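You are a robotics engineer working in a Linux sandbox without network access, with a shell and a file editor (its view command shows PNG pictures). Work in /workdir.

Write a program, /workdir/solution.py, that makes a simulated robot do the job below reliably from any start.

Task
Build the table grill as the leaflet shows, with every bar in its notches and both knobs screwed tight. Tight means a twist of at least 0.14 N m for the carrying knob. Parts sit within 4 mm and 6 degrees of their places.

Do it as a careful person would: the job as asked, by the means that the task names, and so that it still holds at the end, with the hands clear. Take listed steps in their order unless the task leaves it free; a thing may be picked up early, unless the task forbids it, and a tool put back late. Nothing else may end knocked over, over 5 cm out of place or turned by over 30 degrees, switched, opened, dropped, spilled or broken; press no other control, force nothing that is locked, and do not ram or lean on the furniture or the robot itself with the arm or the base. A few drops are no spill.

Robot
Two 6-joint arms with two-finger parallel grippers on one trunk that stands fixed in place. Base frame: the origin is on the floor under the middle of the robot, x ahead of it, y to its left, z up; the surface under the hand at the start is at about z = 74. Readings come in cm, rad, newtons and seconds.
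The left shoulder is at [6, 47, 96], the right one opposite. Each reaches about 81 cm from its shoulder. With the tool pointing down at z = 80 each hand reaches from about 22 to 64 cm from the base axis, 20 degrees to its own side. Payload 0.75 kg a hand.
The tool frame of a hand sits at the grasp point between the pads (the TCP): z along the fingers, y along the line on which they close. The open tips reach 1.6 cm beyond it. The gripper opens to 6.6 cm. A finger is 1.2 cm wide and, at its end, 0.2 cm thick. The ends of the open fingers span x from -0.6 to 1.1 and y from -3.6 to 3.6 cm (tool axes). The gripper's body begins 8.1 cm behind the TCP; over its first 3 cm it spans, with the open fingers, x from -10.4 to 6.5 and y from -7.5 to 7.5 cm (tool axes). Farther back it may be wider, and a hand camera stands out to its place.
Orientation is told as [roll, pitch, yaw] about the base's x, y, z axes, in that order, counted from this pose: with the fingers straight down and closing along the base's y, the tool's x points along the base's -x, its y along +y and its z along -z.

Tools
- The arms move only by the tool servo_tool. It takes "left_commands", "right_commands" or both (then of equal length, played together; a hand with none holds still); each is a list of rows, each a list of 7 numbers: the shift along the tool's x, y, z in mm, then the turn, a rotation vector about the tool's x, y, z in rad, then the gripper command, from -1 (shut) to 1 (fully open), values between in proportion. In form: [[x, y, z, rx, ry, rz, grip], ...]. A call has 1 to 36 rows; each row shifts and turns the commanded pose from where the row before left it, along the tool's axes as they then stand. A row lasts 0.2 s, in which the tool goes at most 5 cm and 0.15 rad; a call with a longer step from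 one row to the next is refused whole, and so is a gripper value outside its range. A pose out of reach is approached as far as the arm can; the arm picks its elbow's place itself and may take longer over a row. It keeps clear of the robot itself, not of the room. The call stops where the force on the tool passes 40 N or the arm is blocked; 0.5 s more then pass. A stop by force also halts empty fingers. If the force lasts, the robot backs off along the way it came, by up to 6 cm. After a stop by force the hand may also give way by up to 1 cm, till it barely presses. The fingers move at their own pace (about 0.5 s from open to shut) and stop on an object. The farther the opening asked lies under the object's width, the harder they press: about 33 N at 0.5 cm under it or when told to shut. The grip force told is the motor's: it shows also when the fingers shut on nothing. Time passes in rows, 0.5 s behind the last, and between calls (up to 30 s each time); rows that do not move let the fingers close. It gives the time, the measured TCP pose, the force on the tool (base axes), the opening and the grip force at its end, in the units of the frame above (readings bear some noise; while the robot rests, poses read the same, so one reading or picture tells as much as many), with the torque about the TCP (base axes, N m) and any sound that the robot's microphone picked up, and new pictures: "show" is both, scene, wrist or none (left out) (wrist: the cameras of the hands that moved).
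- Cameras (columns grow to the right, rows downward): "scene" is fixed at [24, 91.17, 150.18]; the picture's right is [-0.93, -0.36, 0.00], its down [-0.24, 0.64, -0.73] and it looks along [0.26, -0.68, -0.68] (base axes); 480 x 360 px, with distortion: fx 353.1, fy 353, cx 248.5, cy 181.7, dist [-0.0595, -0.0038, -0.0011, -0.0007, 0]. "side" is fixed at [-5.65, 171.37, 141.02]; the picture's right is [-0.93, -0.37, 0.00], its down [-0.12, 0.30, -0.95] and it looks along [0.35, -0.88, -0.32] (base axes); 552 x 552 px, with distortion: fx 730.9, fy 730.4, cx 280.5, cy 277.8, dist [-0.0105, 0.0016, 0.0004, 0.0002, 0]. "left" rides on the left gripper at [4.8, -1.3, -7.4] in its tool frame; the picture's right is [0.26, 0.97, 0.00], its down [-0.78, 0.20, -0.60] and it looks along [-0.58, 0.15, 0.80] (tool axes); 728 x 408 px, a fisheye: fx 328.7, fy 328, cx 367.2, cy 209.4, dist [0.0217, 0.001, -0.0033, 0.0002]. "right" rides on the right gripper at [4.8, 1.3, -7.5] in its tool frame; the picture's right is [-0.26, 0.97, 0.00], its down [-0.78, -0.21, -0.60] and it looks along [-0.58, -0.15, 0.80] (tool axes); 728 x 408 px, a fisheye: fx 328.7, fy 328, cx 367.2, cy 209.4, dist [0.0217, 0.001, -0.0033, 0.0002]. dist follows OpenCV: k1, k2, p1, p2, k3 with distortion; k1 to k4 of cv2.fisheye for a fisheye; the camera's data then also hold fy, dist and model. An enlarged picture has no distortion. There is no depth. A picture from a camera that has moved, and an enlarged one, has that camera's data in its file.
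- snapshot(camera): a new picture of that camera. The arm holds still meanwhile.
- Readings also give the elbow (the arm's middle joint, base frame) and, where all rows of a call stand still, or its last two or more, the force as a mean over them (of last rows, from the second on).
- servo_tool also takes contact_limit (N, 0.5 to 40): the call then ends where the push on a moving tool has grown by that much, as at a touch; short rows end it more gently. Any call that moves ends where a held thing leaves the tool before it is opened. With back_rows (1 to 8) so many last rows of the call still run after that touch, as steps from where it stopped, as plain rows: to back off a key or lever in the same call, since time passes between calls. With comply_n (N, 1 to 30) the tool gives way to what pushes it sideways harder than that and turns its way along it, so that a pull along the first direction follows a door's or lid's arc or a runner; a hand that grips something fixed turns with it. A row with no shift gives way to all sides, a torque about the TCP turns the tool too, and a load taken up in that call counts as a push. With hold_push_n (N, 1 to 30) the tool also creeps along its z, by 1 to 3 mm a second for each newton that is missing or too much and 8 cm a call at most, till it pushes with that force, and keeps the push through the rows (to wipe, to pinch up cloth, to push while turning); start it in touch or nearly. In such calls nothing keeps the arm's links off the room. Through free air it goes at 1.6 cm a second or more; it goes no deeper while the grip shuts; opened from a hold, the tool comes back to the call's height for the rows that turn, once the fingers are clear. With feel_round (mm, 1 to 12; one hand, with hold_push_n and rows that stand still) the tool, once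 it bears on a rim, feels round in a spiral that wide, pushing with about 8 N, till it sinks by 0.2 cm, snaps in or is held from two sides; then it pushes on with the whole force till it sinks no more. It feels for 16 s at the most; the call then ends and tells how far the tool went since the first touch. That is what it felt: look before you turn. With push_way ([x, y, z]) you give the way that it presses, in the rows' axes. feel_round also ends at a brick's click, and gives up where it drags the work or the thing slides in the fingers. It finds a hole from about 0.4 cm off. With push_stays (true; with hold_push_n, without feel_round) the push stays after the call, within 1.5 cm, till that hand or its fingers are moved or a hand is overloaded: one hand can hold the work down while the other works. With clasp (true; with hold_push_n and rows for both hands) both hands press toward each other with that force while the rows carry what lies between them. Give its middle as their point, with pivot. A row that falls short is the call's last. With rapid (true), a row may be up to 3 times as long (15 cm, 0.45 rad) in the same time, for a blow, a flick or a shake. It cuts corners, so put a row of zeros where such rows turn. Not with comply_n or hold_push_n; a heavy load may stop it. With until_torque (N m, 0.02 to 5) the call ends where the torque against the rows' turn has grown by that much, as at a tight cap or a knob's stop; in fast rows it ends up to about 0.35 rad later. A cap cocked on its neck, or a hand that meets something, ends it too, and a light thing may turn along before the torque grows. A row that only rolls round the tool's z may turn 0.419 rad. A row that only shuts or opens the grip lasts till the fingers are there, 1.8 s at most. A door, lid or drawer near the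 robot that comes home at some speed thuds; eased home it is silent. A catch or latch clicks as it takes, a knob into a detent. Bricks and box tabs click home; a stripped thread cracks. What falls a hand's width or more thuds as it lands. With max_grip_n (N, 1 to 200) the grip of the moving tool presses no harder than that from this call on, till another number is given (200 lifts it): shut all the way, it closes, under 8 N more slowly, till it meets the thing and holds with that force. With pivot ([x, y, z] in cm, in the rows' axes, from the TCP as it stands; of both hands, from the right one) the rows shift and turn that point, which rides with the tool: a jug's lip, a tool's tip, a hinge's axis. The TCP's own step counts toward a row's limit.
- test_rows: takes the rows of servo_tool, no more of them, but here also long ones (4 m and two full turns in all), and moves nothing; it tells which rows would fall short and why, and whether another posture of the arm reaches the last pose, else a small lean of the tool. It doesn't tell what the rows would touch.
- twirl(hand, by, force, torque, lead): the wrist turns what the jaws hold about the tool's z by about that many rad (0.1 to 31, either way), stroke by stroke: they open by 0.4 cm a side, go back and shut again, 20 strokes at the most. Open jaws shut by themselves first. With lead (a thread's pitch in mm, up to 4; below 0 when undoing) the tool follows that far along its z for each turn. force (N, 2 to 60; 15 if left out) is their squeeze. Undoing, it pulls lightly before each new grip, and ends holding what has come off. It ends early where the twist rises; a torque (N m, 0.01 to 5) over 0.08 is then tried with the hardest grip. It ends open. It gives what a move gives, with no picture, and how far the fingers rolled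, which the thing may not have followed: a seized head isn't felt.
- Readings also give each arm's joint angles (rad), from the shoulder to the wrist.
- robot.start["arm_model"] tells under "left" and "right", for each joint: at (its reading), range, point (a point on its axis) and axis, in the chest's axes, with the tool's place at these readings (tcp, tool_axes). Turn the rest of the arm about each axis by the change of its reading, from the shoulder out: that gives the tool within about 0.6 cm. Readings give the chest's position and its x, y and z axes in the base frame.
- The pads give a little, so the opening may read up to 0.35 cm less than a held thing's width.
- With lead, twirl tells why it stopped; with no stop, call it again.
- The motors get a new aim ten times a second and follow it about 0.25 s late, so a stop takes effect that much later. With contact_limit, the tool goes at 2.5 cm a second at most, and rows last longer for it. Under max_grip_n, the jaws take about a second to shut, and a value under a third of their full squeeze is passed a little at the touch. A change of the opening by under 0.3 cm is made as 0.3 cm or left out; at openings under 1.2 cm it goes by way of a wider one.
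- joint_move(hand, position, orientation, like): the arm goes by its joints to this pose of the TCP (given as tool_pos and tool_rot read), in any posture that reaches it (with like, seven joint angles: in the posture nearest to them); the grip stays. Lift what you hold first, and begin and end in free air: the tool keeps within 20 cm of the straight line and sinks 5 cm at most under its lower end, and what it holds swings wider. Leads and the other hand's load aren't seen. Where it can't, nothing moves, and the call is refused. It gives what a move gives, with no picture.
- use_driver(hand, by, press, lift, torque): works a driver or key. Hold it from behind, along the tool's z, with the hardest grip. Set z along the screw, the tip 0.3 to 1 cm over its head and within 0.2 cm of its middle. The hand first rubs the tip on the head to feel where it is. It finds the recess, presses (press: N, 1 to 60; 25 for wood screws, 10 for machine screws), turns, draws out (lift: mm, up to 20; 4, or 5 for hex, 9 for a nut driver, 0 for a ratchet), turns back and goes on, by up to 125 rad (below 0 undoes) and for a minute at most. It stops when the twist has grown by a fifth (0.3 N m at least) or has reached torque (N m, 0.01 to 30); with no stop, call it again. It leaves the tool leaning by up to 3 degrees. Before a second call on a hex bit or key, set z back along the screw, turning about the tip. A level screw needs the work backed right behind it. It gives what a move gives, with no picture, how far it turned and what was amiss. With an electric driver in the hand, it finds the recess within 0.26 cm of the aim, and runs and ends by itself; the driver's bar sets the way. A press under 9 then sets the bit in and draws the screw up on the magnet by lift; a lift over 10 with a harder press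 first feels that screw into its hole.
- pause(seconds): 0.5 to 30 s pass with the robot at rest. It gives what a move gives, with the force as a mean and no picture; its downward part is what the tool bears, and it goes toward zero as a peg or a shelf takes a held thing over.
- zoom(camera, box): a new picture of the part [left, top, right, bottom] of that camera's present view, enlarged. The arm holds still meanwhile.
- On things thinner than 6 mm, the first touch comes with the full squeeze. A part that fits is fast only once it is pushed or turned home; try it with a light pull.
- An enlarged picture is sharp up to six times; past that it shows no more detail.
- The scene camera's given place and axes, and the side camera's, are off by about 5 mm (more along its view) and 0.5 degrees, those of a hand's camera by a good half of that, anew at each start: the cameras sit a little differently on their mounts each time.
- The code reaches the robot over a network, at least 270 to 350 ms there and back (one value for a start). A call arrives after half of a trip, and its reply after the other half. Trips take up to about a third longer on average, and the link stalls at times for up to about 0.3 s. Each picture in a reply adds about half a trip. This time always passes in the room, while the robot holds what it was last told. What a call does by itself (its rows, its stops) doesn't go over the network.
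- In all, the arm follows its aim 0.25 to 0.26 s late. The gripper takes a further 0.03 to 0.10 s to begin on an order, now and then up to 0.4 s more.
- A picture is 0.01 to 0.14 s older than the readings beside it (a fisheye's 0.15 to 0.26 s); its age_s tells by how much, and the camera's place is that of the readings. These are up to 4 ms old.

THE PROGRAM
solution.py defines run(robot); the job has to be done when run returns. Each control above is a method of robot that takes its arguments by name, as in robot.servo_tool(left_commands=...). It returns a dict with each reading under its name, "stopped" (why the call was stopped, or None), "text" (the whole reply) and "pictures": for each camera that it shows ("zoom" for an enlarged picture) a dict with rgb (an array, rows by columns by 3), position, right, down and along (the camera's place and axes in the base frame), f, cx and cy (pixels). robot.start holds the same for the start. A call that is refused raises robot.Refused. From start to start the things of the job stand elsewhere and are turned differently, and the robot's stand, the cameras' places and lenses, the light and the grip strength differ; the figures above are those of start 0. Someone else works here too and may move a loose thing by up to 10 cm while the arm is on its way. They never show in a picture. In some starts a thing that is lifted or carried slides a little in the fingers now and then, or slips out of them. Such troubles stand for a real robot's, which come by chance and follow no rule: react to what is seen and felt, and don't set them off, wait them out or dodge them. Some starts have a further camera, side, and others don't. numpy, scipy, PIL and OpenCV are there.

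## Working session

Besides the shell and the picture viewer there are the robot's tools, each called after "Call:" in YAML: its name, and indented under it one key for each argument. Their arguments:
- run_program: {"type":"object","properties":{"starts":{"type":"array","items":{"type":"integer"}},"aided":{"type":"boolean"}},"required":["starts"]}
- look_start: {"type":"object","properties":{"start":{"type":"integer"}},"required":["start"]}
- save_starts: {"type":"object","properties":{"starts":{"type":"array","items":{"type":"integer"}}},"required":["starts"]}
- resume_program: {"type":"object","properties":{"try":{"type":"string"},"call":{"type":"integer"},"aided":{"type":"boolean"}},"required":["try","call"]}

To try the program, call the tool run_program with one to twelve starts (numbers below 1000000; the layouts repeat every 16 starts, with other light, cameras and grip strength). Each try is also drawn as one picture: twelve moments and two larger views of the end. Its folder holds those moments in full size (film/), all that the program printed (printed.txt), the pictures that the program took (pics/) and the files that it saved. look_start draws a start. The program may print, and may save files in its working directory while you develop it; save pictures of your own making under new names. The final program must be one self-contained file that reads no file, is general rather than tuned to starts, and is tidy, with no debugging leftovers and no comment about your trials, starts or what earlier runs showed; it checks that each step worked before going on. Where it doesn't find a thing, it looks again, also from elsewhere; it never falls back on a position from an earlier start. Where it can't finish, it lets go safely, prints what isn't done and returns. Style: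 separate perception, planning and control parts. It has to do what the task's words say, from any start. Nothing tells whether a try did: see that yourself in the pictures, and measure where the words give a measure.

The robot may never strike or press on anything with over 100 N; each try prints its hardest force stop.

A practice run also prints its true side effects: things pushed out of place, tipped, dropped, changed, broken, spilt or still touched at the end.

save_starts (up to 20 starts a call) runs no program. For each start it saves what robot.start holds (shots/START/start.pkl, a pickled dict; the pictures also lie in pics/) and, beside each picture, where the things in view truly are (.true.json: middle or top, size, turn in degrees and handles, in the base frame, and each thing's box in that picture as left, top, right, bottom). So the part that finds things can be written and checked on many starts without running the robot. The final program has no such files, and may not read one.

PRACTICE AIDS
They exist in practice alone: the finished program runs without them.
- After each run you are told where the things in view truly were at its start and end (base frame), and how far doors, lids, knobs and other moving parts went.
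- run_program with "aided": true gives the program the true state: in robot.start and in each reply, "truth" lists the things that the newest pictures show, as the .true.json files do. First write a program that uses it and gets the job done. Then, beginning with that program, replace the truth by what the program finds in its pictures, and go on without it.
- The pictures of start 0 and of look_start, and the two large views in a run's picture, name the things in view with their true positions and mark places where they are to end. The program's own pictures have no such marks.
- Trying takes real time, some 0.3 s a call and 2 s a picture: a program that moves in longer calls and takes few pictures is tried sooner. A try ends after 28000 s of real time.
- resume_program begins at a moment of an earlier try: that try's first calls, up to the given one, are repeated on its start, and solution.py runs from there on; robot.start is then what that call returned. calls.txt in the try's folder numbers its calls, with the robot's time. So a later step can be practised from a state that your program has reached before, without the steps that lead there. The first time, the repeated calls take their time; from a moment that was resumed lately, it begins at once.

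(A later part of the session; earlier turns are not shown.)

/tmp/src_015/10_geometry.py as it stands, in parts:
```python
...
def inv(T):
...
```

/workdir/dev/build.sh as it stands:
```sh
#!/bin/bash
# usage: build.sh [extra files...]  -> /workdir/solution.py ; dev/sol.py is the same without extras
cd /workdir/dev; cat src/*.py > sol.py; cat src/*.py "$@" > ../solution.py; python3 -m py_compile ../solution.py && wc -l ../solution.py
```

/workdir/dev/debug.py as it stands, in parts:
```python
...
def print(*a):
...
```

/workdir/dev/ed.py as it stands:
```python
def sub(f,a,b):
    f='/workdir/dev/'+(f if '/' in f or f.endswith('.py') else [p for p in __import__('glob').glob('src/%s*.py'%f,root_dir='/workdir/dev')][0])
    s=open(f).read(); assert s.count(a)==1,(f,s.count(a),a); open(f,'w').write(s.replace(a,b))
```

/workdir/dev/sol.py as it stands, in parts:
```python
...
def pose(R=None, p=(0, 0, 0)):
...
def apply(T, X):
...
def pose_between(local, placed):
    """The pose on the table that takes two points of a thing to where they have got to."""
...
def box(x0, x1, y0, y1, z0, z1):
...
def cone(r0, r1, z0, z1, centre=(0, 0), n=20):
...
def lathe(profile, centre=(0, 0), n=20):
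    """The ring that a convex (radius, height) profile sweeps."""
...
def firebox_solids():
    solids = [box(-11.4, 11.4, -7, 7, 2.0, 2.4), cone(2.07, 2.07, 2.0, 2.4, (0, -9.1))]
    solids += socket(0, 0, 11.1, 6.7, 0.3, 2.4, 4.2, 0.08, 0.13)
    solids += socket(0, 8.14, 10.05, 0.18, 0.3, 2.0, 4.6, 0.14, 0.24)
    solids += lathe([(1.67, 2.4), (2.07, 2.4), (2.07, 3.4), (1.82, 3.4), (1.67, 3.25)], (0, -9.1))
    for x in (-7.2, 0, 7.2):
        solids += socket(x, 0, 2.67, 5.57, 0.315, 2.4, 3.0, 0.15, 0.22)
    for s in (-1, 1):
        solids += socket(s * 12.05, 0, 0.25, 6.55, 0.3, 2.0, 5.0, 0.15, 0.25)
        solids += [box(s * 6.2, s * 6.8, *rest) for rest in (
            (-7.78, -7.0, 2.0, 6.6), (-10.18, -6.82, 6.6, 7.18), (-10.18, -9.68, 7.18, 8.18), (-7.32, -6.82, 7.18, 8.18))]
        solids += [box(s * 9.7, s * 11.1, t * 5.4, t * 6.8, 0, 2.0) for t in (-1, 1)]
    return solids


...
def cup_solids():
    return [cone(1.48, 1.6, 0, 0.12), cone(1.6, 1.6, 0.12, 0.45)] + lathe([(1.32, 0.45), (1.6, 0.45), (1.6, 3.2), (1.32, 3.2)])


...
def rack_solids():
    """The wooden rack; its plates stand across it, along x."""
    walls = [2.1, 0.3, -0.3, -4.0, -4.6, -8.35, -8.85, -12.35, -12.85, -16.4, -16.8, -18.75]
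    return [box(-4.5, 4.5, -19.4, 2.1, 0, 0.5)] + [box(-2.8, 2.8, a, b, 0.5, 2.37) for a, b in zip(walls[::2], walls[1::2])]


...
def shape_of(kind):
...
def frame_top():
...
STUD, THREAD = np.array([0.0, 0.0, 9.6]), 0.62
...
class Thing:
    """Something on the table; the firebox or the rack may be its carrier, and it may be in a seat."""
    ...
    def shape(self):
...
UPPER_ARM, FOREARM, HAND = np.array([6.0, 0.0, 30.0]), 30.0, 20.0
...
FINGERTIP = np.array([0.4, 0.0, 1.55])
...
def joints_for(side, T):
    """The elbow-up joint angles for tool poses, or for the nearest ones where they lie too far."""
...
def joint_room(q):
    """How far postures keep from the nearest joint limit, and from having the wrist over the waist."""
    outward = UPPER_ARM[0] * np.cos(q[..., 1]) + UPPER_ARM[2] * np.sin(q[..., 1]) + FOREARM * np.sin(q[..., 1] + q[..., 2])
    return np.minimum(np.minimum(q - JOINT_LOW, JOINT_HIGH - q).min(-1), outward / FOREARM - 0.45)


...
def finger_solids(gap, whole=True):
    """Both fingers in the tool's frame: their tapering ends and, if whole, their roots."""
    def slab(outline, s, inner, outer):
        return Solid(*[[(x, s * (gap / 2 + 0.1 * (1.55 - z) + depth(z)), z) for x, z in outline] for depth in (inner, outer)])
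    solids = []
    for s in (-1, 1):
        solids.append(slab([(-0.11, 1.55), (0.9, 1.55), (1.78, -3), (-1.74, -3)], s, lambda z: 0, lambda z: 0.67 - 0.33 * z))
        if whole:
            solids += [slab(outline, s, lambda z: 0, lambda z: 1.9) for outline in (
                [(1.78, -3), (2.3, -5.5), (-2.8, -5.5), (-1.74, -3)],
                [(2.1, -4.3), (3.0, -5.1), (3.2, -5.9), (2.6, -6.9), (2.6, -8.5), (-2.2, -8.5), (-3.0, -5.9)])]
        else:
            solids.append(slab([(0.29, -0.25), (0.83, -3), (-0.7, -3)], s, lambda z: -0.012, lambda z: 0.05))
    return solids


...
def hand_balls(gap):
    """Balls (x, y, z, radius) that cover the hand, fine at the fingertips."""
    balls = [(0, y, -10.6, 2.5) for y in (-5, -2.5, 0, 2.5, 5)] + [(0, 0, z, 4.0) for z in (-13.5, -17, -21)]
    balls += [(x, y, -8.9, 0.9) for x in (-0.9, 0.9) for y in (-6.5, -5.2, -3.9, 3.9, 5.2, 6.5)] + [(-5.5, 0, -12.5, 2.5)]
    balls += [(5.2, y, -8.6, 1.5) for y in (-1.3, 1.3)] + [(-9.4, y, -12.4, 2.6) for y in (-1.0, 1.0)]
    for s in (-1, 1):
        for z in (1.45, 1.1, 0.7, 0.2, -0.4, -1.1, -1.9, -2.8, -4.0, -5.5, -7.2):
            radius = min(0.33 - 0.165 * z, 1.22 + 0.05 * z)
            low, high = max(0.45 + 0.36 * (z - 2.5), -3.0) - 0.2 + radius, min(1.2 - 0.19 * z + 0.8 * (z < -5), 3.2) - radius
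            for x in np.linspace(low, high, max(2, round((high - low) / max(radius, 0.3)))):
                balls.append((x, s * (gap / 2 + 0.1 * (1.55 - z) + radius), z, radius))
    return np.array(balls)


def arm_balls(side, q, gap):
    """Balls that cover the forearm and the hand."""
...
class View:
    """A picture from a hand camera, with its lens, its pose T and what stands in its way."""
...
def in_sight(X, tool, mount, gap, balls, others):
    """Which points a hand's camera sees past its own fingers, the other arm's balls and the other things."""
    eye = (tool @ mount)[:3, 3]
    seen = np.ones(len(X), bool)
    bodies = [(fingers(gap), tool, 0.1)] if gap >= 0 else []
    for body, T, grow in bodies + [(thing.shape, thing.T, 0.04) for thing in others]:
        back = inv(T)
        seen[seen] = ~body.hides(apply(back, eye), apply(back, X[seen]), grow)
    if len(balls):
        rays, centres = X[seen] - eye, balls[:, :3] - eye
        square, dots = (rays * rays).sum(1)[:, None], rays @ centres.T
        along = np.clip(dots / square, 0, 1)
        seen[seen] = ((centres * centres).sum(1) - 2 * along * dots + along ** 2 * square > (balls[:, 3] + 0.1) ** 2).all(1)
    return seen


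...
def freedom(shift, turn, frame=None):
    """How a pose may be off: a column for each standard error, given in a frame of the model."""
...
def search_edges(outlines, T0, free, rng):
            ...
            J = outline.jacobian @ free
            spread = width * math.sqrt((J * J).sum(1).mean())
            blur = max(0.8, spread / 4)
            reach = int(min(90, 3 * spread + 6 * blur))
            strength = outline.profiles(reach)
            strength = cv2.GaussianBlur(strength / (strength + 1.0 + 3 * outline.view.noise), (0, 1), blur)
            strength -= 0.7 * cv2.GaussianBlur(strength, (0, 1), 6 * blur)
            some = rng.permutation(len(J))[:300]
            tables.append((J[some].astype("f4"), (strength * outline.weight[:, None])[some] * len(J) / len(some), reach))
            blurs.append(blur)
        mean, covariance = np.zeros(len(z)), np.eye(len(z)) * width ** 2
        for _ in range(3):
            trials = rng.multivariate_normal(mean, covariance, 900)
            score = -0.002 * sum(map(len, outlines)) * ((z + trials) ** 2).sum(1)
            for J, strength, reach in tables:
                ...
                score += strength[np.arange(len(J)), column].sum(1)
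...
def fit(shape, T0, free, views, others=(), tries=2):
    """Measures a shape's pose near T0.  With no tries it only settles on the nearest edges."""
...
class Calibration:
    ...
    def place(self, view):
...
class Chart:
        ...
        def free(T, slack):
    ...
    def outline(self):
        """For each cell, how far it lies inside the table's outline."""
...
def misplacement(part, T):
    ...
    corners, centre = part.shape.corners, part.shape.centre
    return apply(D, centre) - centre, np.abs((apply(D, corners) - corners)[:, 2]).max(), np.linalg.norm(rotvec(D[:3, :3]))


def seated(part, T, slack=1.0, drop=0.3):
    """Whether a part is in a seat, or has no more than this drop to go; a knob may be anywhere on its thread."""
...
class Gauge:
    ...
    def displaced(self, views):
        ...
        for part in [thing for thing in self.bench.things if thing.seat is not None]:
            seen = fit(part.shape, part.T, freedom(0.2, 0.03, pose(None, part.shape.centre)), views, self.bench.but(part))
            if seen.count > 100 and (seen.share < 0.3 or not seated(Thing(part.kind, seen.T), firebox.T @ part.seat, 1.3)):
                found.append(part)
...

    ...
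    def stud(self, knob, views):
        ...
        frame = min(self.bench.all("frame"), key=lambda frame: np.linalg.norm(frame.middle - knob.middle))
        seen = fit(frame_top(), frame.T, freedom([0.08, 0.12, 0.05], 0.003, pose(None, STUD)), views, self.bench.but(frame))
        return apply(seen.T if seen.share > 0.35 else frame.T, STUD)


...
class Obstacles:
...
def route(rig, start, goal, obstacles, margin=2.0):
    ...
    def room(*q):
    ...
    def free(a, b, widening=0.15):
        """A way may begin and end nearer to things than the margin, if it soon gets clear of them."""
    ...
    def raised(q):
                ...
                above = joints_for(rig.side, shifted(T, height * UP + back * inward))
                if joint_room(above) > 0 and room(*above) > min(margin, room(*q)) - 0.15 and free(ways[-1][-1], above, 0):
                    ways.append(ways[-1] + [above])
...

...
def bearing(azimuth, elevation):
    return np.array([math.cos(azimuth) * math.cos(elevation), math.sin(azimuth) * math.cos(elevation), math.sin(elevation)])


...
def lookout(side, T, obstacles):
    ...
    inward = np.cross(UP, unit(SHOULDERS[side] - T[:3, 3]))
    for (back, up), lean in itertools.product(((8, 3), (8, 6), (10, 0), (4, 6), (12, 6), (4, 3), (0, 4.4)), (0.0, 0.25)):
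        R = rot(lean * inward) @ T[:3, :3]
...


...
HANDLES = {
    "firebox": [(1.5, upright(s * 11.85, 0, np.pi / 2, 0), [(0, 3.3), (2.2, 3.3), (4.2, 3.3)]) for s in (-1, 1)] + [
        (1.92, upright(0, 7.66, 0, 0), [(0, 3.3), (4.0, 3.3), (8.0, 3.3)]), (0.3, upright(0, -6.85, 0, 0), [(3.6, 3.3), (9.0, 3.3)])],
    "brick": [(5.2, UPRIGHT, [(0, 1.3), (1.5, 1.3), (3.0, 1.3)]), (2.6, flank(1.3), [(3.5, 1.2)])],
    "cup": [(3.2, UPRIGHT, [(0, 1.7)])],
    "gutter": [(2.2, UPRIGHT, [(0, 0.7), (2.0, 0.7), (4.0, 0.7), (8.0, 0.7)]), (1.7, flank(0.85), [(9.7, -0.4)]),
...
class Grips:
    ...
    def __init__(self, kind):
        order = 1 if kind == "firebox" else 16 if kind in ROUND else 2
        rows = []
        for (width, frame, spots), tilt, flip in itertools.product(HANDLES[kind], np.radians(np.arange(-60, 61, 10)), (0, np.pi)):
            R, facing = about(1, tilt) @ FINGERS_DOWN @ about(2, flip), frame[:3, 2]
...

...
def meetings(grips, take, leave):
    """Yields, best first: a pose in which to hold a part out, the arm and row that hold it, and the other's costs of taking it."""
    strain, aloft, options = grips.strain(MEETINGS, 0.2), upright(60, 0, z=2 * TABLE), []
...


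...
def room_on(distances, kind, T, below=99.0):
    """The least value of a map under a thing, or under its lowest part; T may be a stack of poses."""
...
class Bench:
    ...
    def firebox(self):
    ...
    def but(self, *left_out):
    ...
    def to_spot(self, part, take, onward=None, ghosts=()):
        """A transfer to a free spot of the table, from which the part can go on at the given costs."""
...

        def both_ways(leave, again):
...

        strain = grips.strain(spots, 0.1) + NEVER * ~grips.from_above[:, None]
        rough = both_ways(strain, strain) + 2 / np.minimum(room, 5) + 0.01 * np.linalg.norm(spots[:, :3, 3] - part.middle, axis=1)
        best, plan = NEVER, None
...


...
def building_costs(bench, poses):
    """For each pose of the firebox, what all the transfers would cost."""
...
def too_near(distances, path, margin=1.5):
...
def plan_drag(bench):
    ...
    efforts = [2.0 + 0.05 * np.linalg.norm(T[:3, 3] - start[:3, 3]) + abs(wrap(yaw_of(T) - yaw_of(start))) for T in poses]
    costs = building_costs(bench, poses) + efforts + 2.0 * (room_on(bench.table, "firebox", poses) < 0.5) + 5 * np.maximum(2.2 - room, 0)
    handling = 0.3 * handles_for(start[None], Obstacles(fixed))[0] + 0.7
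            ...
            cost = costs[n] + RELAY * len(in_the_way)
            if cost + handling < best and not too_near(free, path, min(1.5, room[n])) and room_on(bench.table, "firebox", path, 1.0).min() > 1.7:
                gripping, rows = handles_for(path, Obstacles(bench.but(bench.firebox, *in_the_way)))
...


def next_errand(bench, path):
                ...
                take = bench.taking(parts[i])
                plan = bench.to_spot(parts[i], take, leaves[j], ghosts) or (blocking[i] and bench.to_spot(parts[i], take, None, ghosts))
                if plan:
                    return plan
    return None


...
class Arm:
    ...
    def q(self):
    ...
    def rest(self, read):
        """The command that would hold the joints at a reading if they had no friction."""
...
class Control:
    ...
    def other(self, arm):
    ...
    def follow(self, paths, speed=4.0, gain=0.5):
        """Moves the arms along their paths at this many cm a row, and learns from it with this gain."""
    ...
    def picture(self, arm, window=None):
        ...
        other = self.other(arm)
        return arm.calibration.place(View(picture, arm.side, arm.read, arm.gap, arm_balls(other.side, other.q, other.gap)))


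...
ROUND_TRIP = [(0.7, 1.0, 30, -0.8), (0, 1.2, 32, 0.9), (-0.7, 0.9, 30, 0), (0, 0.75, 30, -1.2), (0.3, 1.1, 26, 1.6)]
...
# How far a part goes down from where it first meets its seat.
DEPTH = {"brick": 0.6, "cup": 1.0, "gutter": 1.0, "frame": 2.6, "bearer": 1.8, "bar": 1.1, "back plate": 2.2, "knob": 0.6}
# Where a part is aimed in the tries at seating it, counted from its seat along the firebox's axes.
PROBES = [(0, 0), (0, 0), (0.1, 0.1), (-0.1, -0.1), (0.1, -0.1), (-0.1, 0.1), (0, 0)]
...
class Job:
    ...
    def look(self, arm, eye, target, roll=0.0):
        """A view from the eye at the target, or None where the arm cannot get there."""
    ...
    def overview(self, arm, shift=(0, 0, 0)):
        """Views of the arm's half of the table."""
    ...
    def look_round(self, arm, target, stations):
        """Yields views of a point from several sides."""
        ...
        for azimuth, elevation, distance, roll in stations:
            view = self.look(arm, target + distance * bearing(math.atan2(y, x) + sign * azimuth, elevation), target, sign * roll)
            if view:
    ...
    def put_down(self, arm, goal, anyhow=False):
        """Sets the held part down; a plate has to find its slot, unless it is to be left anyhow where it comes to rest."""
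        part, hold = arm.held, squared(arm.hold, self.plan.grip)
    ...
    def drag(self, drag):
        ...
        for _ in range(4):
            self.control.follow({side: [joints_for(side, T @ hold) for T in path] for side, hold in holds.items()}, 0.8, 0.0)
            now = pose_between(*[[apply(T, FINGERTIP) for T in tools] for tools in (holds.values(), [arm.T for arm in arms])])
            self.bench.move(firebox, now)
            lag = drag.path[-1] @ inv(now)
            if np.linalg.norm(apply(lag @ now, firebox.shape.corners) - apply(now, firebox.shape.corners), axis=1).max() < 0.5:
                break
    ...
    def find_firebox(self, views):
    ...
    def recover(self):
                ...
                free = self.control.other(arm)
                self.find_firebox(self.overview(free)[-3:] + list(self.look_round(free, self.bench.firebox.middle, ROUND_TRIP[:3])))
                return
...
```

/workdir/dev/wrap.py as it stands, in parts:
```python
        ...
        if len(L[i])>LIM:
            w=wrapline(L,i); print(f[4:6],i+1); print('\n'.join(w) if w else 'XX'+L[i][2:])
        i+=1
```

```bash
cd /workdir/dev; export OMP_NUM_THREADS=1; python3 - <<'E'
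from ed import sub
sub('20','''            (-7.78, -7.0, 2.0, 6.6), (-10.18, -6.82, 6.6, 7.18), (-10.18, -9.68, 7.18, 8.18), (-7.32, -6.82, 7.18, 8.18))]''','''            (-7.78, -7.0, 2.0, 6.6), (-10.18, -6.82, 6.6, 7.18),
            (-10.18, -9.68, 7.18, 8.18), (-7.32, -6.82, 7.18, 8.18))]''')
sub('20','''    return [cone(1.48, 1.6, 0, 0.12), cone(1.6, 1.6, 0.12, 0.45)] + lathe([(1.32, 0.45), (1.6, 0.45), (1.6, 3.2), (1.32, 3.2)])''','''    wall = lathe([(1.32, 0.45), (1.6, 0.45), (1.6, 3.2), (1.32, 3.2)])
    return [cone(1.48, 1.6, 0, 0.12), cone(1.6, 1.6, 0.12, 0.45)] + wall''')
sub('20','''    walls = [2.1, 0.3, -0.3, -4.0, -4.6, -8.35, -8.85, -12.35, -12.85, -16.4, -16.8, -18.75]
    return [box(-4.5, 4.5, -19.4, 2.1, 0, 0.5)] + [box(-2.8, 2.8, a, b, 0.5, 2.37) for a, b in zip(walls[::2], walls[1::2])]''','''    faces = [2.1, 0.3, -0.3, -4.0, -4.6, -8.35, -8.85, -12.35, -12.85, -16.4, -16.8, -18.75]
    walls = [box(-2.8, 2.8, a, b, 0.5, 2.37) for a, b in zip(faces[::2], faces[1::2])]
    return [box(-4.5, 4.5, -19.4, 2.1, 0, 0.5)] + walls''')
sub('20','''    outward = UPPER_ARM[0] * np.cos(q[..., 1]) + UPPER_ARM[2] * np.sin(q[..., 1]) + FOREARM * np.sin(q[..., 1] + q[..., 2])''','''    shoulder, elbow = q[..., 1], q[..., 2]
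    outward = UPPER_ARM[0] * np.cos(shoulder) + UPPER_ARM[2] * np.sin(shoulder) + FOREARM * np.sin(shoulder + elbow)''')
sub('20','''        solids.append(slab([(-0.11, 1.55), (0.9, 1.55), (1.78, -3), (-1.74, -3)], s, lambda z: 0, lambda z: 0.67 - 0.33 * z))''','''        solids.append(slab([(-0.11, 1.55), (0.9, 1.55), (1.78, -3), (-1.74, -3)], s,
                           lambda z: 0, lambda z: 0.67 - 0.33 * z))''')
sub('20',''' 3.9, 5.2, 6.5)] + [(-5.5, 0, -12.5, 2.5)]
    balls += [(5.2, y, -8.6, 1.5) for y in (-1.3, 1.3)] + [(-9.4,''',''' 3.9, 5.2, 6.5)]
    balls += [(-5.5, 0, -12.5, 2.5)] + [(5.2, y, -8.6, 1.5) for y in (-1.3, 1.3)]
    balls += [(-9.4,''')
sub('20','''            low, high = max(0.45 + 0.36 * (z - 2.5), -3.0) - 0.2 + radius, min(1.2''','''            low = max(0.45 + 0.36 * (z - 2.5), -3.0) - 0.2 + radius
            high = min(1.2''')
sub('30','''        seen[seen] = ((centres * centres).sum(1) - 2 * along * dots + along ** 2 * square > (balls''','''        square_gaps = (centres * centres).sum(1) - 2 * along * dots + along ** 2 * square
        seen[seen] = (square_gaps > (balls''')
sub('30','''            tables.append((J[some].astype("f4"), (strength * outline.weight[:, None])[some] * len(J) / len(some), reach))''','''            strength = (strength * outline.weight[:, None])[some] * len(J) / len(some)
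            tables.append((J[some].astype("f4"), strength, reach))''')
sub('45','''    return apply(D, centre) - centre, np.abs((apply(D, corners) - corners)[:, 2]).max(), np''','''    height = np.abs((apply(D, corners) - corners)[:, 2]).max()
    return apply(D, centre) - centre, height, np''')
sub('45','''            seen = fit(part.shape, part.T, freedom(0.2, 0.03, pose(None, part.shape.centre)), views, self.bench.but(part))
            if seen.count > 100 and (seen.share < 0.3 or not seated(Thing(part.kind, seen.T), firebox.T @ part.seat, 1.3)):''','''            free = freedom(0.2, 0.03, pose(None, part.shape.centre))
            seen = fit(part.shape, part.T, free, views, self.bench.but(part))
            sits = seen.share >= 0.3 and seated(Thing(part.kind, seen.T), firebox.T @ part.seat, 1.3)
            if seen.count > 100 and not sits:''')
sub('45','''        seen = fit(frame_top(), frame.T, freedom([0.08, 0.12, 0.05], 0.003, pose(None, STUD)), views,''','''        free = freedom([0.08, 0.12, 0.05], 0.003, pose(None, STUD))
        seen = fit(frame_top(), frame.T, free, views,''')
sub('50','''                if joint_room(above) > 0 and room(*above) > min(margin, room(*q)) - 0.15 and free(ways[-1][-1], above, 0):''','''                if (joint_room(above) > 0 and room(*above) > min(margin, room(*q)) - 0.15
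                        and free(ways[-1][-1], above, 0)):''')
sub('50','''    return np.array([math.cos(azimuth) * math.cos(elevation), math.sin(azimuth) * math.cos(elevation), math.sin(elevation)])''','''    level = math.cos(elevation)
    return np.array([math.cos(azimuth) * level, math.sin(azimuth) * level, math.sin(elevation)])''')
sub('55','''    for (back, up), lean in itertools.product(((8, 3), (8, 6), (10, 0), (4, 6), (12, 6), (4, 3), (0, 4.4)), (0.0, 0.25)):''','''    places = (8, 3), (8, 6), (10, 0), (4, 6), (12, 6), (4, 3), (0, 4.4)
    for (back, up), lean in itertools.product(places, (0.0, 0.25)):''')
sub('60','''        rows = []
        for (width, frame, spots), tilt, flip in itertools.product(HANDLES[kind], np.radians(np.arange(-60, 61, 10)), (0, np.pi)):''','''        rows, tilts = [], np.radians(np.arange(-60, 61, 10))
        for (width, frame, spots), tilt, flip in itertools.product(HANDLES[kind], tilts, (0, np.pi)):''')
sub('60','''Yields, best first: a pose in which to hold a part out, the arm and row that hold it, and the other's costs of taking it.''','''Yields, best first: a pose to hold a part out in, the giver's arm and row, and the taker's costs.''')
sub('60','''        rough = both_ways(strain, strain) + 2 / np.minimum(room, 5) + 0.01 * np.linalg.norm(spots[:, :3, 3] - part.middle, axis=1)''','''        distance = np.linalg.norm(spots[:, :3, 3] - part.middle, axis=1)
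        rough = both_ways(strain, strain) + 2 / np.minimum(room, 5) + 0.01 * distance''')
sub('62','''    costs = building_costs(bench, poses) + efforts + 2.0 * (room_on(bench.table, "firebox", poses) < 0.5) + 5''','''    overhangs = room_on(bench.table, "firebox", poses) < 0.5
    costs = building_costs(bench, poses) + efforts + 2.0 * overhangs + 5''')
sub('62','''            if cost + handling < best and not too_near(free, path, min(1.5, room[n])) and room_on(bench.table, "firebox", path, 1.0).min() > 1.7:''','''            if (cost + handling < best and not too_near(free, path, min(1.5, room[n]))
                    and room_on(bench.table, "firebox", path, 1.0).min() > 1.7):''')
sub('62','''                plan = bench.to_spot(parts[i], take, leaves[j], ghosts) or (blocking[i] and bench.to_spot(parts[i], take, None, ghosts))
''','''                plan = bench.to_spot(parts[i], take, leaves[j], ghosts)
                if plan is None and blocking[i]:
                    plan = bench.to_spot(parts[i], take, None, ghosts)
''')
sub('70','''        return arm.calibration.place(View(picture, arm.side, arm.read, arm.gap, arm_balls(other.side, other.q, other.gap)))''','''        view = View(picture, arm.side, arm.read, arm.gap, arm_balls(other.side, other.q, other.gap))
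        return arm.calibration.place(view)''')
sub('80','''"frame": 2.6, "bearer": 1.8, "bar": 1.1,''','''"frame": 2.6,
         "bearer": 1.8, "bar": 1.1,''')
sub('80','''            view = self.look(arm, target + distance * bearing(math.atan2(y, x) + sign * azimuth, elevation), target, sign * roll)''','''            eye = target + distance * bearing(math.atan2(y, x) + sign * azimuth, elevation)
            view = self.look(arm, eye, target, sign * roll)''')
sub('80','''unless it is to be left anyhow where it comes to rest.''','''unless it may be left anyhow.''')
sub('80','''            self.control.follow({side: [joints_for(side, T @ hold) for T in path] for side, hold in holds.items()}, 0.8, 0.0)
            now = pose_between(*[[apply(T, FINGERTIP) for T in tools] for tools in (holds.values(), [arm.T for arm in arms])])''','''            postures = {side: [joints_for(side, T @ hold) for T in path] for side, hold in holds.items()}
            self.control.follow(postures, 0.8, 0.0)
            now = pose_between([apply(hold, FINGERTIP) for hold in holds.values()],
                               [apply(arm.T, FINGERTIP) for arm in arms])''')
sub('80','''            lag = drag.path[-1] @ inv(now)
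            if np.linalg.norm(apply(lag @ now, firebox.shape.corners) - apply(now, firebox.shape.corners), axis=1).max() < 0.5:''','''            lag, corners = drag.path[-1] @ inv(now), apply(now, firebox.shape.corners)
            if np.linalg.norm(apply(lag, corners) - corners, axis=1).max() < 0.5:''')
sub('80','''                self.find_firebox(self.overview(free)[-3:] + list(self.look_round(free, self.bench.firebox.middle, ROUND_TRIP[:3])))''','''                views += self.overview(free)[-3:]
                views += self.look_round(free, self.bench.firebox.middle, ROUND_TRIP[:3])
                self.find_firebox(views)''')
s=open('wrap.py').read().replace("print(f[4:6],i+1); print('\\n'.join(w) if w else 'XX'+L[i][2:])","L[i:i+1]=w")+"    open(f,'w').write('\\n'.join(L))\n"
exec(s)
E
./build.sh; awk 'length>120' ../solution.py | wc -l; head -5 src/55_views.py; timeout 500 python3 dry.py 010_start3 010_start5 011_start12 2>&1 | tail; python3 - <<'E'
import sol, sol_old, numpy as np
for k in sol.MODELS: assert np.array_equal(sol.shape_of(k).points, sol_old.shape_of(k).points)
assert np.array_equal(sol.hand_balls(3.0), sol_old.hand_balls(3.0)); print('same')
E
cp ../solution.py final_v1.py
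```

```text
2648 ../solution.py
0


def information(thing, side, q, mount, gap, balls, others):
    """What the edges that a hand's camera would see of a thing tell about its pose."""
    tool, shape = tool_pose(side, q), thing.shape
start3 ok 66s way 5419 DRAG(38,0,-81) briL0/0 briR10/3 briL10/0 briL10/0 cupR10/0 gutR0/0 fraR0/2 fraR40/2 beaR10/4 beaR0/0 barL10/0 barL20/0 barL0/0 barL40/0 barR30/2 barL0/2 bacR30/0 knoR0/0 knoL10/0
Traceback (most recent call last):
  File "/workdir/dev/dry.py", line 34, in <module>
    t0=time.time(); j=Dry(run)
                      ~~~^^^^^
  File "/workdir/dev/dry.py", line 17, in __init__
    D=pickle.load(open(f'/workdir/runs/{run}/survey.pkl','rb')); s.control=FakeControl(D['start'],s); s.arms=s.control.arms; s.found=found(run); s.bench=Bench([],None); s.log=[]; s.plan=s.site=None; s.fallen={}
                  ~~~~^^^^^^^^^^^^^^^^^^^^^^^^^^^^^^^^^^^^^^^^
FileNotFoundError: [Errno 2] No such file or directory: '/workdir/runs/010_start5/survey.pkl'
same
```

Call:
run_program:
  starts: [107,108,109,110,111,112,113,114]

```text
start 107: the program ran to its end; ended at 2452 s after 1210 calls; force stops 0; side effects: none; picture: runs/036_start107/film.png
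truly, at the start (base frame, cm): grill firebox middle [52.7, -10.5, 78.1], turned -86.0 degrees; fire brick middle [37.4, 22.8, 75.3], turned -95.0 degrees; fire brick middle [38.5, 15.5, 75.3], turned -90.0 degrees; fire brick middle [40.2, 7.2, 75.3], turned -91.0 degrees; end frame middle [52.9, -31.7, 80.4], turned -15.0 degrees; notched bearer middle [50.7, -40.1, 76.2], turned -15.0 degrees; end frame middle [51.8, -35.9, 80.4], turned -15.0 degrees; notched bearer middle [49.7, -43.9, 76.2], turned -15.0 degrees; grill bar middle [71.4, 33.8, 75.0], turned -154.0 degrees; grill bar middle [55.9, 29.1, 75.0], turned -90.0 degrees; grill bar middle [42.0, 35.5, 75.0], turned 71.0 degrees; grill bar middle [61.2, 19.9, 75.0], turned -115.0 degrees; grill bar middle [55.9, 12.1, 75.0], turned -90.0 degrees; grill bar middle [61.2, 7.2, 75.0], turned -83.0 degrees; grease cup middle [32.8, -17.6, 75.6], turned -64.0 degrees; grease gutter middle [57.4, -57.9, 74.8], turned -1.0 degrees
truly, at the end (base frame, cm): grill firebox middle [36.6, -5.6, 78.1], turned -94.0 degrees; fire brick middle [38.3, 1.5, 77.7], turned 86.0 degrees; fire brick middle [37.9, -5.6, 77.7], turned -94.0 degrees; fire brick middle [37.3, -12.9, 77.7], turned -94.0 degrees; end frame middle [38.6, 6.3, 81.8], turned -4.0 degrees; notched bearer middle [33.0, -5.4, 83.3], turned 86.0 degrees; end frame middle [37.0, -17.7, 81.8], turned -4.0 degrees; notched bearer middle [42.6, -6.0, 83.3], turned 86.0 degrees; grill bar middle [37.5, -11.1, 84.3], turned -94.0 degrees; grill bar middle [38.5, 3.3, 84.3], turned -94.0 degrees; grill bar middle [37.2, -14.7, 84.3], turned -94.0 degrees; grill bar middle [37.9, -3.9, 84.3], turned -94.0 degrees; grill bar middle [38.3, -0.3, 84.3],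 turned -94.0 degrees; grill bar middle [37.8, -7.5, 84.3], turned -94.0 degrees; grease cup middle [28.8, -5.0, 78.0], turned 39.0 degrees; grease gutter middle [29.3, -5.0, 82.0], turned 86.0 degrees
Trouble: the fingers do not get round the bar.
Trouble: the arm was stopped: stopped in row 7 (left hand): the held thing left the tool; the commanded pose is now the measured one.
The grill is built.

start 108: the program ran to its end; ended at 2335 s after 1165 calls; force stops 0; side effects: none; picture: runs/036_start108/film.png
truly, at the start (base frame, cm): grill firebox middle [54.2, -1.3, 78.1], turned -94.0 degrees; fire brick middle [47.5, 49.0, 75.3], turned 144.0 degrees; fire brick middle [35.2, 27.3, 75.3], turned -108.0 degrees; fire brick middle [38.7, 18.9, 75.3], turned -91.0 degrees; end frame middle [50.0, -18.5, 80.4], turned 0.0 degrees; notched bearer middle [50.0, -27.1, 76.2], turned 0.0 degrees; end frame middle [50.0, -22.8, 80.4], turned 0.0 degrees; notched bearer middle [50.0, -31.1, 76.2], turned 0.0 degrees; grill bar middle [70.2, 44.8, 75.0], turned -54.0 degrees; grill bar middle [54.5, 37.2, 75.0], turned -96.0 degrees; grill bar middle [54.2, 32.3, 75.0], turned -84.0 degrees; grill bar middle [52.9, 27.4, 75.0], turned -91.0 degrees; grill bar middle [53.5, 23.3, 75.0], turned -86.0 degrees; grill bar middle [56.2, 17.7, 75.0], turned -84.0 degrees; grease cup middle [31.7, 2.3, 75.6], turned 92.0 degrees; grease gutter middle [46.9, -48.9, 74.8], turned -39.0 degrees
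truly, at the end (base frame, cm): grill firebox middle [36.4, -1.8, 78.1], turned -85.0 degrees; fire brick middle [37.2, 5.5, 77.7], turned -86.0 degrees; fire brick middle [37.7, -1.7, 77.7], turned 95.0 degrees; fire brick middle [38.2, -8.8, 77.7], turned -85.0 degrees; end frame middle [36.7, 10.3, 81.8], turned 4.0 degrees; notched bearer middle [42.4, -1.4, 83.3], turned 94.0 degrees; end frame middle [38.5, -13.8, 81.8], turned 4.0 degrees; notched bearer middle [32.9, -2.1, 83.3], turned 94.0 degrees; grill bar middle [38.2, -7.1, 84.4], turned -86.0 degrees; grill bar middle [37.3, 3.6, 84.3], turned -86.0 degrees; grill bar middle [37.5, 0.0, 84.3], turned -86.0 degrees; grill bar middle [38.4, -10.7, 84.4], turned -86.0 degrees; grill bar middle [36.9, 7.2, 84.3], turned -86.0 degrees; grill bar middle [37.8, -3.5, 84.4], turned -86.0 degrees; grease cup middle [28.6, -2.4, 78.0], turned 32.0 degrees; grease gutter middle [29.2, -2.4, 82.0], turned 94.0 degrees
Trouble: the firebox has been moved.
The grill is built.

start 109: the program ran to its end; ended at 2162 s after 1084 calls; force stops 0; side effects: none; picture: runs/036_start109/film.png
truly, at the start (base frame, cm): grill firebox middle [54.2, -6.2, 78.1], turned -85.0 degrees; fire brick middle [67.6, 43.0, 75.3], turned -116.0 degrees; fire brick middle [39.6, 25.3, 75.3], turned -65.0 degrees; fire brick middle [39.6, 13.8, 75.3], turned -103.0 degrees; end frame middle [51.9, -25.5, 80.4], turned 25.0 degrees; notched bearer middle [55.6, -33.3, 76.2], turned 25.0 degrees; end frame middle [53.8, -29.4, 80.4], turned 25.0 degrees; notched bearer middle [57.3, -36.9, 76.2], turned 25.0 degrees; grill bar middle [47.8, 37.2, 75.0], turned 105.0 degrees; grill bar middle [67.0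, 33.4, 75.0], turned -106.0 degrees; grill bar middle [55.5, 27.6, 75.0], turned -90.0 degrees; grill bar middle [57.5, 22.5, 75.0], turned -84.0 degrees; grill bar middle [55.7, 18.1, 75.0], turned -89.0 degrees; grill bar middle [57.7, 11.4, 75.0], turned -91.0 degrees; grease cup middle [35.0, 3.6, 75.6], turned 42.0 degrees; grease gutter middle [59.3, -48.5, 74.8], turned -178.0 degrees
truly, at the end (base frame, cm): grill firebox middle [35.3, -6.1, 78.1], turned -92.0 degrees; fire brick middle [36.6, -6.2, 77.7], turned -92.0 degrees; fire brick middle [36.9, 1.0, 77.7], turned 87.0 degrees; fire brick middle [36.3, -13.4, 77.7], turned -92.0 degrees; end frame middle [36.1, -18.2, 81.8], turned -3.0 degrees; notched bearer middle [31.8, -5.9, 83.3], turned 88.0 degrees; end frame middle [37.1, 5.9, 81.8], turned -3.0 degrees; notched bearer middle [41.4, -6.4, 83.3], turned 88.0 degrees; grill bar middle [37.1, 2.8, 84.4], turned -93.0 degrees; grill bar middle [36.4, -11.6, 84.4], turned 87.0 degrees; grill bar middle [36.1, -15.2, 84.4], turned 87.0 degrees; grill bar middle [36.9, -0.8, 84.4], turned -93.0 degrees; grill bar middle [36.7, -4.4, 84.4], turned -93.0 degrees; grill bar middle [36.6, -8.0, 84.4], turned -93.0 degrees; grease cup middle [27.5, -5.7, 78.0], turned -51.0 degrees; grease gutter middle [28.1, -5.9, 82.0], turned -92.0 degrees
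The grill is built.

start 110: the program ran to its end; ended at 2283 s after 1174 calls; force stops 0; side effects: none; picture: runs/036_start110/film.png
truly, at the start (base frame, cm): grill firebox middle [55.5, 3.1, 78.1], turned -90.0 degrees; fire brick middle [38.6, 53.9, 75.3], turned 95.0 degrees; fire brick middle [38.1, 35.5, 75.3], turned 5.0 degrees; fire brick middle [34.4, 22.2, 75.3], turned -85.0 degrees; end frame middle [47.7, -13.5, 80.4], turned 4.0 degrees; notched bearer middle [48.3, -22.1, 76.2], turned 4.0 degrees; end frame middle [48.0, -17.8, 80.4], turned 4.0 degrees; notched bearer middle [48.5, -26.1, 76.2], turned 4.0 degrees; grill bar middle [54.3, 51.5, 75.0], turned 136.0 degrees; grill bar middle [58.3, 41.1, 75.0], turned 92.0 degrees; grill bar middle [56.0, 36.6, 75.0], turned -90.0 degrees; grill bar middle [56.8, 32.4, 75.0], turned -93.0 degrees; grill bar middle [54.9, 27.9, 75.0], turned -89.0 degrees; grill bar middle [52.3, 21.8, 75.0], turned -84.0 degrees; grease cup middle [32.8, -15.3, 75.6], turned -159.0 degrees; grease gutter middle [63.2, -43.2, 74.8], turned -74.0 degrees
truly, at the end (base frame, cm): grill firebox middle [36.8, 3.2, 78.1], turned -75.0 degrees; fire brick middle [38.0, 3.6, 77.7], turned -75.0 degrees; fire brick middle [39.9, -3.5, 77.7], turned -75.0 degrees; fire brick middle [36.1, 10.5, 77.7], turned -75.0 degrees; end frame middle [34.9, 15.2, 81.8], turned 15.0 degrees; notched bearer middle [42.7, 4.7, 83.3], turned 105.0 degrees; end frame middle [41.0, -8.1, 81.8], turned 15.0 degrees; notched bearer middle [33.4, 2.3, 83.3], turned -75.0 degrees; grill bar middle [37.5, 5.2, 84.3], turned -75.0 degrees; grill bar middle [38.6, 1.8, 84.3], turned 105.0 degrees; grill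 bar middle [36.7, 8.7, 84.3], turned -75.0 degrees; grill bar middle [35.7, 12.2, 84.3], turned -75.0 degrees; grill bar middle [40.4, -5.2, 84.3], turned -75.0 degrees; grill bar middle [39.4, -1.7, 84.3], turned -75.0 degrees; grease cup middle [29.2, 1.2, 78.0], turned -64.0 degrees; grease gutter middle [29.8, 1.4, 82.0], turned 105.0 degrees
Trouble: the arm was stopped: stopped in row 5 (right hand): the held thing left the tool; the commanded pose is now the measured one.
Trouble: the arm was stopped: stopped in row 6 (left hand): the held thing left the tool; the commanded pose is now the measured one.
The grill is built.

start 111: the program ran to its end; ended at 2102 s after 1057 calls; force stops 0; side effects: none; picture: runs/036_start111/film.png
truly, at the start (base frame, cm): grill firebox middle [44.6, 1.4, 78.1], turned 2.0 degrees; fire brick middle [27.4, 45.5, 75.3], turned 175.0 degrees; fire brick middle [51.1, 54.4, 75.3], turned 89.0 degrees; fire brick middle [29.0, 18.3, 75.3], turned -79.0 degrees; end frame middle [43.0, -22.0, 80.4], turned 11.0 degrees; notched bearer middle [44.7, -30.4, 76.2], turned 11.0 degrees; end frame middle [43.9, -26.2, 80.4], turned 11.0 degrees; notched bearer middle [45.5, -34.3, 76.2], turned 11.0 degrees; grill bar middle [31.3, 30.7, 75.0], turned -137.0 degrees; grill bar middle [51.4, 44.4, 75.0], turned -62.0 degrees; grill bar middle [46.3, 35.1, 75.0], turned -81.0 degrees; grill bar middle [52.4, 27.2, 75.0], turned -88.0 degrees; grill bar middle [48.4, 22.6, 75.0], turned -90.0 degrees; grill bar middle [59.5, 15.5, 75.0], turned -89.0 degrees; grease cup middle [27.9, 2.3, 75.6], turned -61.0 degrees; grease gutter middle [58.9, -45.7, 74.8], turned 170.0 degrees
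truly, at the end (base frame, cm): grill firebox middle [34.4, -9.2, 78.1], turned 2.0 degrees; fire brick middle [34.4, -7.9, 77.7], turned -178.0 degrees; fire brick middle [27.2, -8.2, 77.7], turned 2.0 degrees; fire brick middle [41.5, -7.7, 77.7], turned 3.0 degrees; end frame middle [22.3, -8.5, 81.8], turned 92.0 degrees; notched bearer middle [34.5, -12.8, 83.3], turned 2.0 degrees; end frame middle [46.4, -7.5, 81.8], turned -88.0 degrees; notched bearer middle [34.2, -3.2, 83.3], turned -178.0 degrees; grill bar middle [39.7, -7.8, 84.3], turned 2.0 degrees; grill bar middle [32.6, -8.1, 84.3], turned -178.0 degrees; grill bar middle [36.2, -8.0, 84.3], turned 2.0 degrees; grill bar middle [29.0, -8.4, 84.3], turned -178.0 degrees; grill bar middle [25.4, -8.5, 84.3], turned -178.0 degrees; grill bar middle [43.3, -7.7, 84.3], turned -178.0 degrees; grease cup middle [34.7, -17.1, 78.0], turned -165.0 degrees; grease gutter middle [34.7, -16.4, 82.0], turned -178.0 degrees
The grill is built.

start 112: the program ran to its end; ended at 2597 s after 1261 calls; force stops 0; side effects: none; picture: runs/036_start112/film.png
truly, at the start (base frame, cm): grill firebox middle [53.2, 4.9, 78.1], turned -91.0 degrees; fire brick middle [60.3, 56.4, 75.3], turned 64.0 degrees; fire brick middle [34.2, 30.7, 75.3], turned -71.0 degrees; fire brick middle [40.4, 22.0, 75.3], turned -91.0 degrees; end frame middle [54.5, -12.5, 80.4], turned -6.0 degrees; notched bearer middle [53.6, -21.0, 76.2], turned -6.0 degrees; end frame middle [54.0, -16.7, 80.4], turned -6.0 degrees; notched bearer middle [53.2, -25.0, 76.2], turned -6.0 degrees; grill bar middle [41.7, 43.7, 75.0], turned 69.0 degrees; grill bar middle [70.9, 48.5, 75.0], turned 93.0 degrees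; grill bar middle [58.5, 38.0, 75.0], turned -93.0 degrees; grill bar middle [60.4, 33.0, 75.0], turned -99.0 degrees; grill bar middle [61.7, 26.9, 75.0], turned -90.0 degrees; grill bar middle [39.7, 54.4, 75.0], turned 82.0 degrees; grease cup middle [37.7, 1.6, 75.6], turned 165.0 degrees; grease gutter middle [55.5, -43.3, 74.8], turned -158.0 degrees
truly, at the end (base frame, cm): grill firebox middle [37.3, 1.9, 78.1], turned -75.0 degrees; fire brick middle [40.4, -4.7, 77.7], turned 105.0 degrees; fire brick middle [38.6, 2.2, 77.7], turned 105.0 degrees; fire brick middle [36.8, 9.2, 77.7], turned 105.0 degrees; end frame middle [41.6, -9.4, 81.8], turned 15.0 degrees; notched bearer middle [43.2, 3.4, 83.3], turned 105.0 degrees; end frame middle [35.5, 13.9, 81.8], turned 14.0 degrees; notched bearer middle [34.0, 1.0, 83.3], turned -75.0 degrees; grill bar middle [40.8, -6.5, 84.3], turned -75.0 degrees; grill bar middle [40.0, -3.0, 84.3], turned 105.0 degrees; grill bar middle [38.1, 4.0, 84.3], turned -75.0 degrees; grill bar middle [36.3, 10.9, 84.3], turned -75.0 degrees; grill bar middle [37.2, 7.5, 84.3], turned -75.0 degrees; grill bar middle [39.0, 0.5, 84.3], turned -75.0 degrees; grease cup middle [29.7, -0.1, 78.0], turned -48.0 degrees; grease gutter middle [30.3, 0.1, 82.0], turned -75.0 degrees
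Trouble: the fingers do not get round the bearer.
Trouble: the arm was stopped: stopped in row 6 (right hand): the held thing left the tool; the commanded pose is now the measured one.
Trouble: the fingers do not get round the bearer.
The grill is built.

start 113: the program ran to its end; ended at 2054 s after 1034 calls; force stops 0; side effects: none; picture: runs/036_start113/film.png
truly, at the start (base frame, cm): grill firebox middle [44.6, -5.7, 78.1], turned -92.0 degrees; fire brick middle [26.4, 32.4, 75.3], turned 172.0 degrees; fire brick middle [28.2, 20.4, 75.3], turned -88.0 degrees; fire brick middle [26.5, -0.9, 75.3], turned -57.0 degrees; end frame middle [41.0, -23.2, 80.4], turned 2.0 degrees; notched bearer middle [41.3, -31.8, 76.2], turned 2.0 degrees; end frame middle [41.2, -27.5, 80.4], turned 2.0 degrees; notched bearer middle [41.5, -35.8, 76.2], turned 2.0 degrees; grill bar middle [48.6, 41.3, 75.0], turned -141.0 degrees; grill bar middle [44.1, 31.3, 75.0], turned -93.0 degrees; grill bar middle [41.9, 26.8, 75.0], turned 91.0 degrees; grill bar middle [45.5, 22.9, 75.0], turned -90.0 degrees; grill bar middle [47.0, 18.5, 75.0], turned -98.0 degrees; grill bar middle [41.1, 13.4, 75.0], turned -84.0 degrees; grease cup middle [22.1, -26.9, 75.6], turned 152.0 degrees; grease gutter middle [49.7, -45.9, 74.8], turned -176.0 degrees
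truly, at the end (base frame, cm): grill firebox middle [34.0, -6.4, 78.1], turned -178.0 degrees; fire brick middle [26.9, -7.8, 77.7], turned 2.0 degrees; fire brick middle [34.1, -7.6, 77.7], turned 2.0 degrees; fire brick middle [41.2, -7.4, 77.7], turned 2.0 degrees; end frame middle [22.0, -8.0, 81.8], turned 91.0 degrees; notched bearer middle [34.0, -2.9, 83.3], turned -178.0 degrees; end frame middle [46.1, -7.3, 81.8], turned -89.0 degrees; notched bearer middle [34.2, -12.4, 83.3], turned 2.0 degrees; grill bar middle [43.1, -7.4, 84.3], turned -178.0 degrees; grill bar middle [35.9, -7.7, 84.3], turned 2.0 degrees; grill bar middle [39.5, -7.5, 84.3], turned -178.0 degrees; grill bar middle [28.7, -7.8, 84.3], turned -178.0 degrees; grill bar middle [25.1, -8.1, 84.3], turned -178.0 degrees; grill bar middle [32.3, -7.8, 84.3], turned -178.0 degrees; grease cup middle [33.8, 1.5, 78.0], turned 34.0 degrees; grease gutter middle [33.8, 0.9, 82.0], turned 2.0 degrees
The grill is built.

start 114: the program ran to its end; ended at 2443 s after 1158 calls; force stops 0; side effects: none; picture: runs/036_start114/film.png
truly, at the start (base frame, cm): grill firebox middle [49.3, -6.4, 78.1], turned -93.0 degrees; fire brick middle [35.2, 30.8, 75.3], turned -88.0 degrees; fire brick middle [35.4, 23.4, 75.3], turned -91.0 degrees; fire brick middle [31.6, 11.8, 75.3], turned -98.0 degrees; end frame middle [46.1, -23.5, 80.4], turned -1.0 degrees; notched bearer middle [46.0, -32.1, 76.2], turned -1.0 degrees; end frame middle [46.0, -27.8, 80.4], turned -1.0 degrees; notched bearer middle [45.9, -36.1, 76.2], turned -1.0 degrees; grill bar middle [43.6, 43.5, 75.0], turned 56.0 degrees; grill bar middle [51.0, 30.1, 75.0], turned -91.0 degrees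; grill bar middle [61.2, 41.8, 75.0], turned -10.0 degrees; grill bar middle [53.8, 23.8, 75.0], turned -96.0 degrees; grill bar middle [52.8, 18.5, 75.0], turned -81.0 degrees; grill bar middle [54.7, 11.9, 75.0], turned -103.0 degrees; grease cup middle [25.9, -1.9, 75.6], turned -75.0 degrees; grease gutter middle [37.6, -52.0, 74.8], turned -143.0 degrees
truly, at the end (base frame, cm): grill firebox middle [34.3, -6.3, 78.1], turned 180.0 degrees; fire brick middle [41.5, -7.6, 77.7], turned 0.0 degrees; fire brick middle [34.4, -7.5, 77.7], turned 0.0 degrees; fire brick middle [27.2, -7.5, 77.7], turned 180.0 degrees; end frame middle [46.4, -7.5, 81.8], turned 90.0 degrees; notched bearer middle [34.4, -2.8, 83.3], turned -180.0 degrees; end frame middle [22.3, -7.6, 81.8], turned 89.0 degrees; notched bearer middle [34.3, -12.3, 83.3], turned 0.0 degrees; grill bar middle [36.1, -7.5, 84.4], turned 180.0 degrees; grill bar middle [28.9, -7.6, 84.4], turned 180.0 degrees; grill bar middle [32.5, -7.6, 84.4], turned 180.0 degrees; grill bar middle [25.3, -7.7, 84.3], turned 180.0 degrees; grill bar middle [43.3, -7.7, 84.3], turned 180.0 degrees; grill bar middle [39.7, -7.5, 84.4], turned 180.0 degrees; grease cup middle [34.4, 1.6, 78.0], turned -91.0 degrees; grease gutter middle [34.3, 1.0, 82.0], turned 0.0 degrees
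Trouble: the arm was stopped: stopped in row 7 (left hand): the held thing left the tool; the commanded pose is now the measured one.
Trouble: the arm was stopped: stopped in row 6 (left hand): the held thing left the tool; the commanded pose is now the measured one.
The grill is built.
```

```bash
cd /workdir/dev; export OMP_NUM_THREADS=1; cat ends.py; python3 ends.py 036; ls ../runs/036_start107; ls ../runs/036_start107/pics | tail -8;  tail -45 ../runs/036_start107/calls.txt | cut -c1-260
```

```text
import sys,glob,cv2,numpy as np,os
from lib import sheet
ims=[]
for d in sorted(glob.glob(f'/workdir/runs/{sys.argv[1]}_start*')):
    F=sorted(glob.glob(d+'/pics/*.png'),key=lambda f:int(os.path.basename(f).split('_')[0]))
    for f in (F[-4],F[-1]):
        im=cv2.imread(f)[50:370,170:560].copy(); cv2.putText(im,os.path.basename(d),(4,16),0,.55,(0,255,255),1); ims.append(im)
sheet(ims,4)
calls.txt
film
film.png
pics
printed.txt
solution.py
985_left.json
985_left.png
991_left.json
991_left.png
993_left.json
993_left.png
995_left.json
995_left.png
1166 2364.4 s servo_tool
1167 2365.6 s servo_tool
1168 2366.8 s servo_tool
1169 2368.1 s servo_tool
1170 2369.3 s servo_tool
1171 2370.5 s servo_tool
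1172 2372.0 s servo_tool
1173 2373.2 s servo_tool
1174 2374.4 s servo_tool
1175 2375.6 s servo_tool
1176 2376.8 s servo_tool
1177 2378.0 s servo_tool
1178 2379.2 s servo_tool
1179 2380.4 s servo_tool
1180 2381.7 s servo_tool
1181 2382.9 s servo_tool
1182 2384.1 s servo_tool
1183 2385.3 s servo_tool
1184 2386.5 s servo_tool
1185 2387.9 s servo_tool
1186 2389.2 s servo_tool
1187 2390.4 s servo_tool
1188 2391.6 s servo_tool
1189 2392.8 s servo_tool
1190 2394.0 s servo_tool
1191 2395.5 s servo_tool
1192 2398.2 s servo_tool
1193 2405.0 s servo_tool
1194 2409.5 s servo_tool
1195 2409.8 s snapshot
1196 2413.2 s servo_tool
1197 2413.5 s snapshot
1198 2416.4 s servo_tool
1199 2416.7 s snapshot
1200 2420.9 s servo_tool
1201 2425.0 s servo_tool
1202 2426.4 s servo_tool
1203 2426.7 s snapshot
1204 2431.8 s servo_tool
1205 2432.1 s snapshot
1206 2436.6 s servo_tool
1207 2437.0 s snapshot
1208 2446.4 s servo_tool
1209 2447.7 s servo_tool
1210 2451.7 s servo_tool
```

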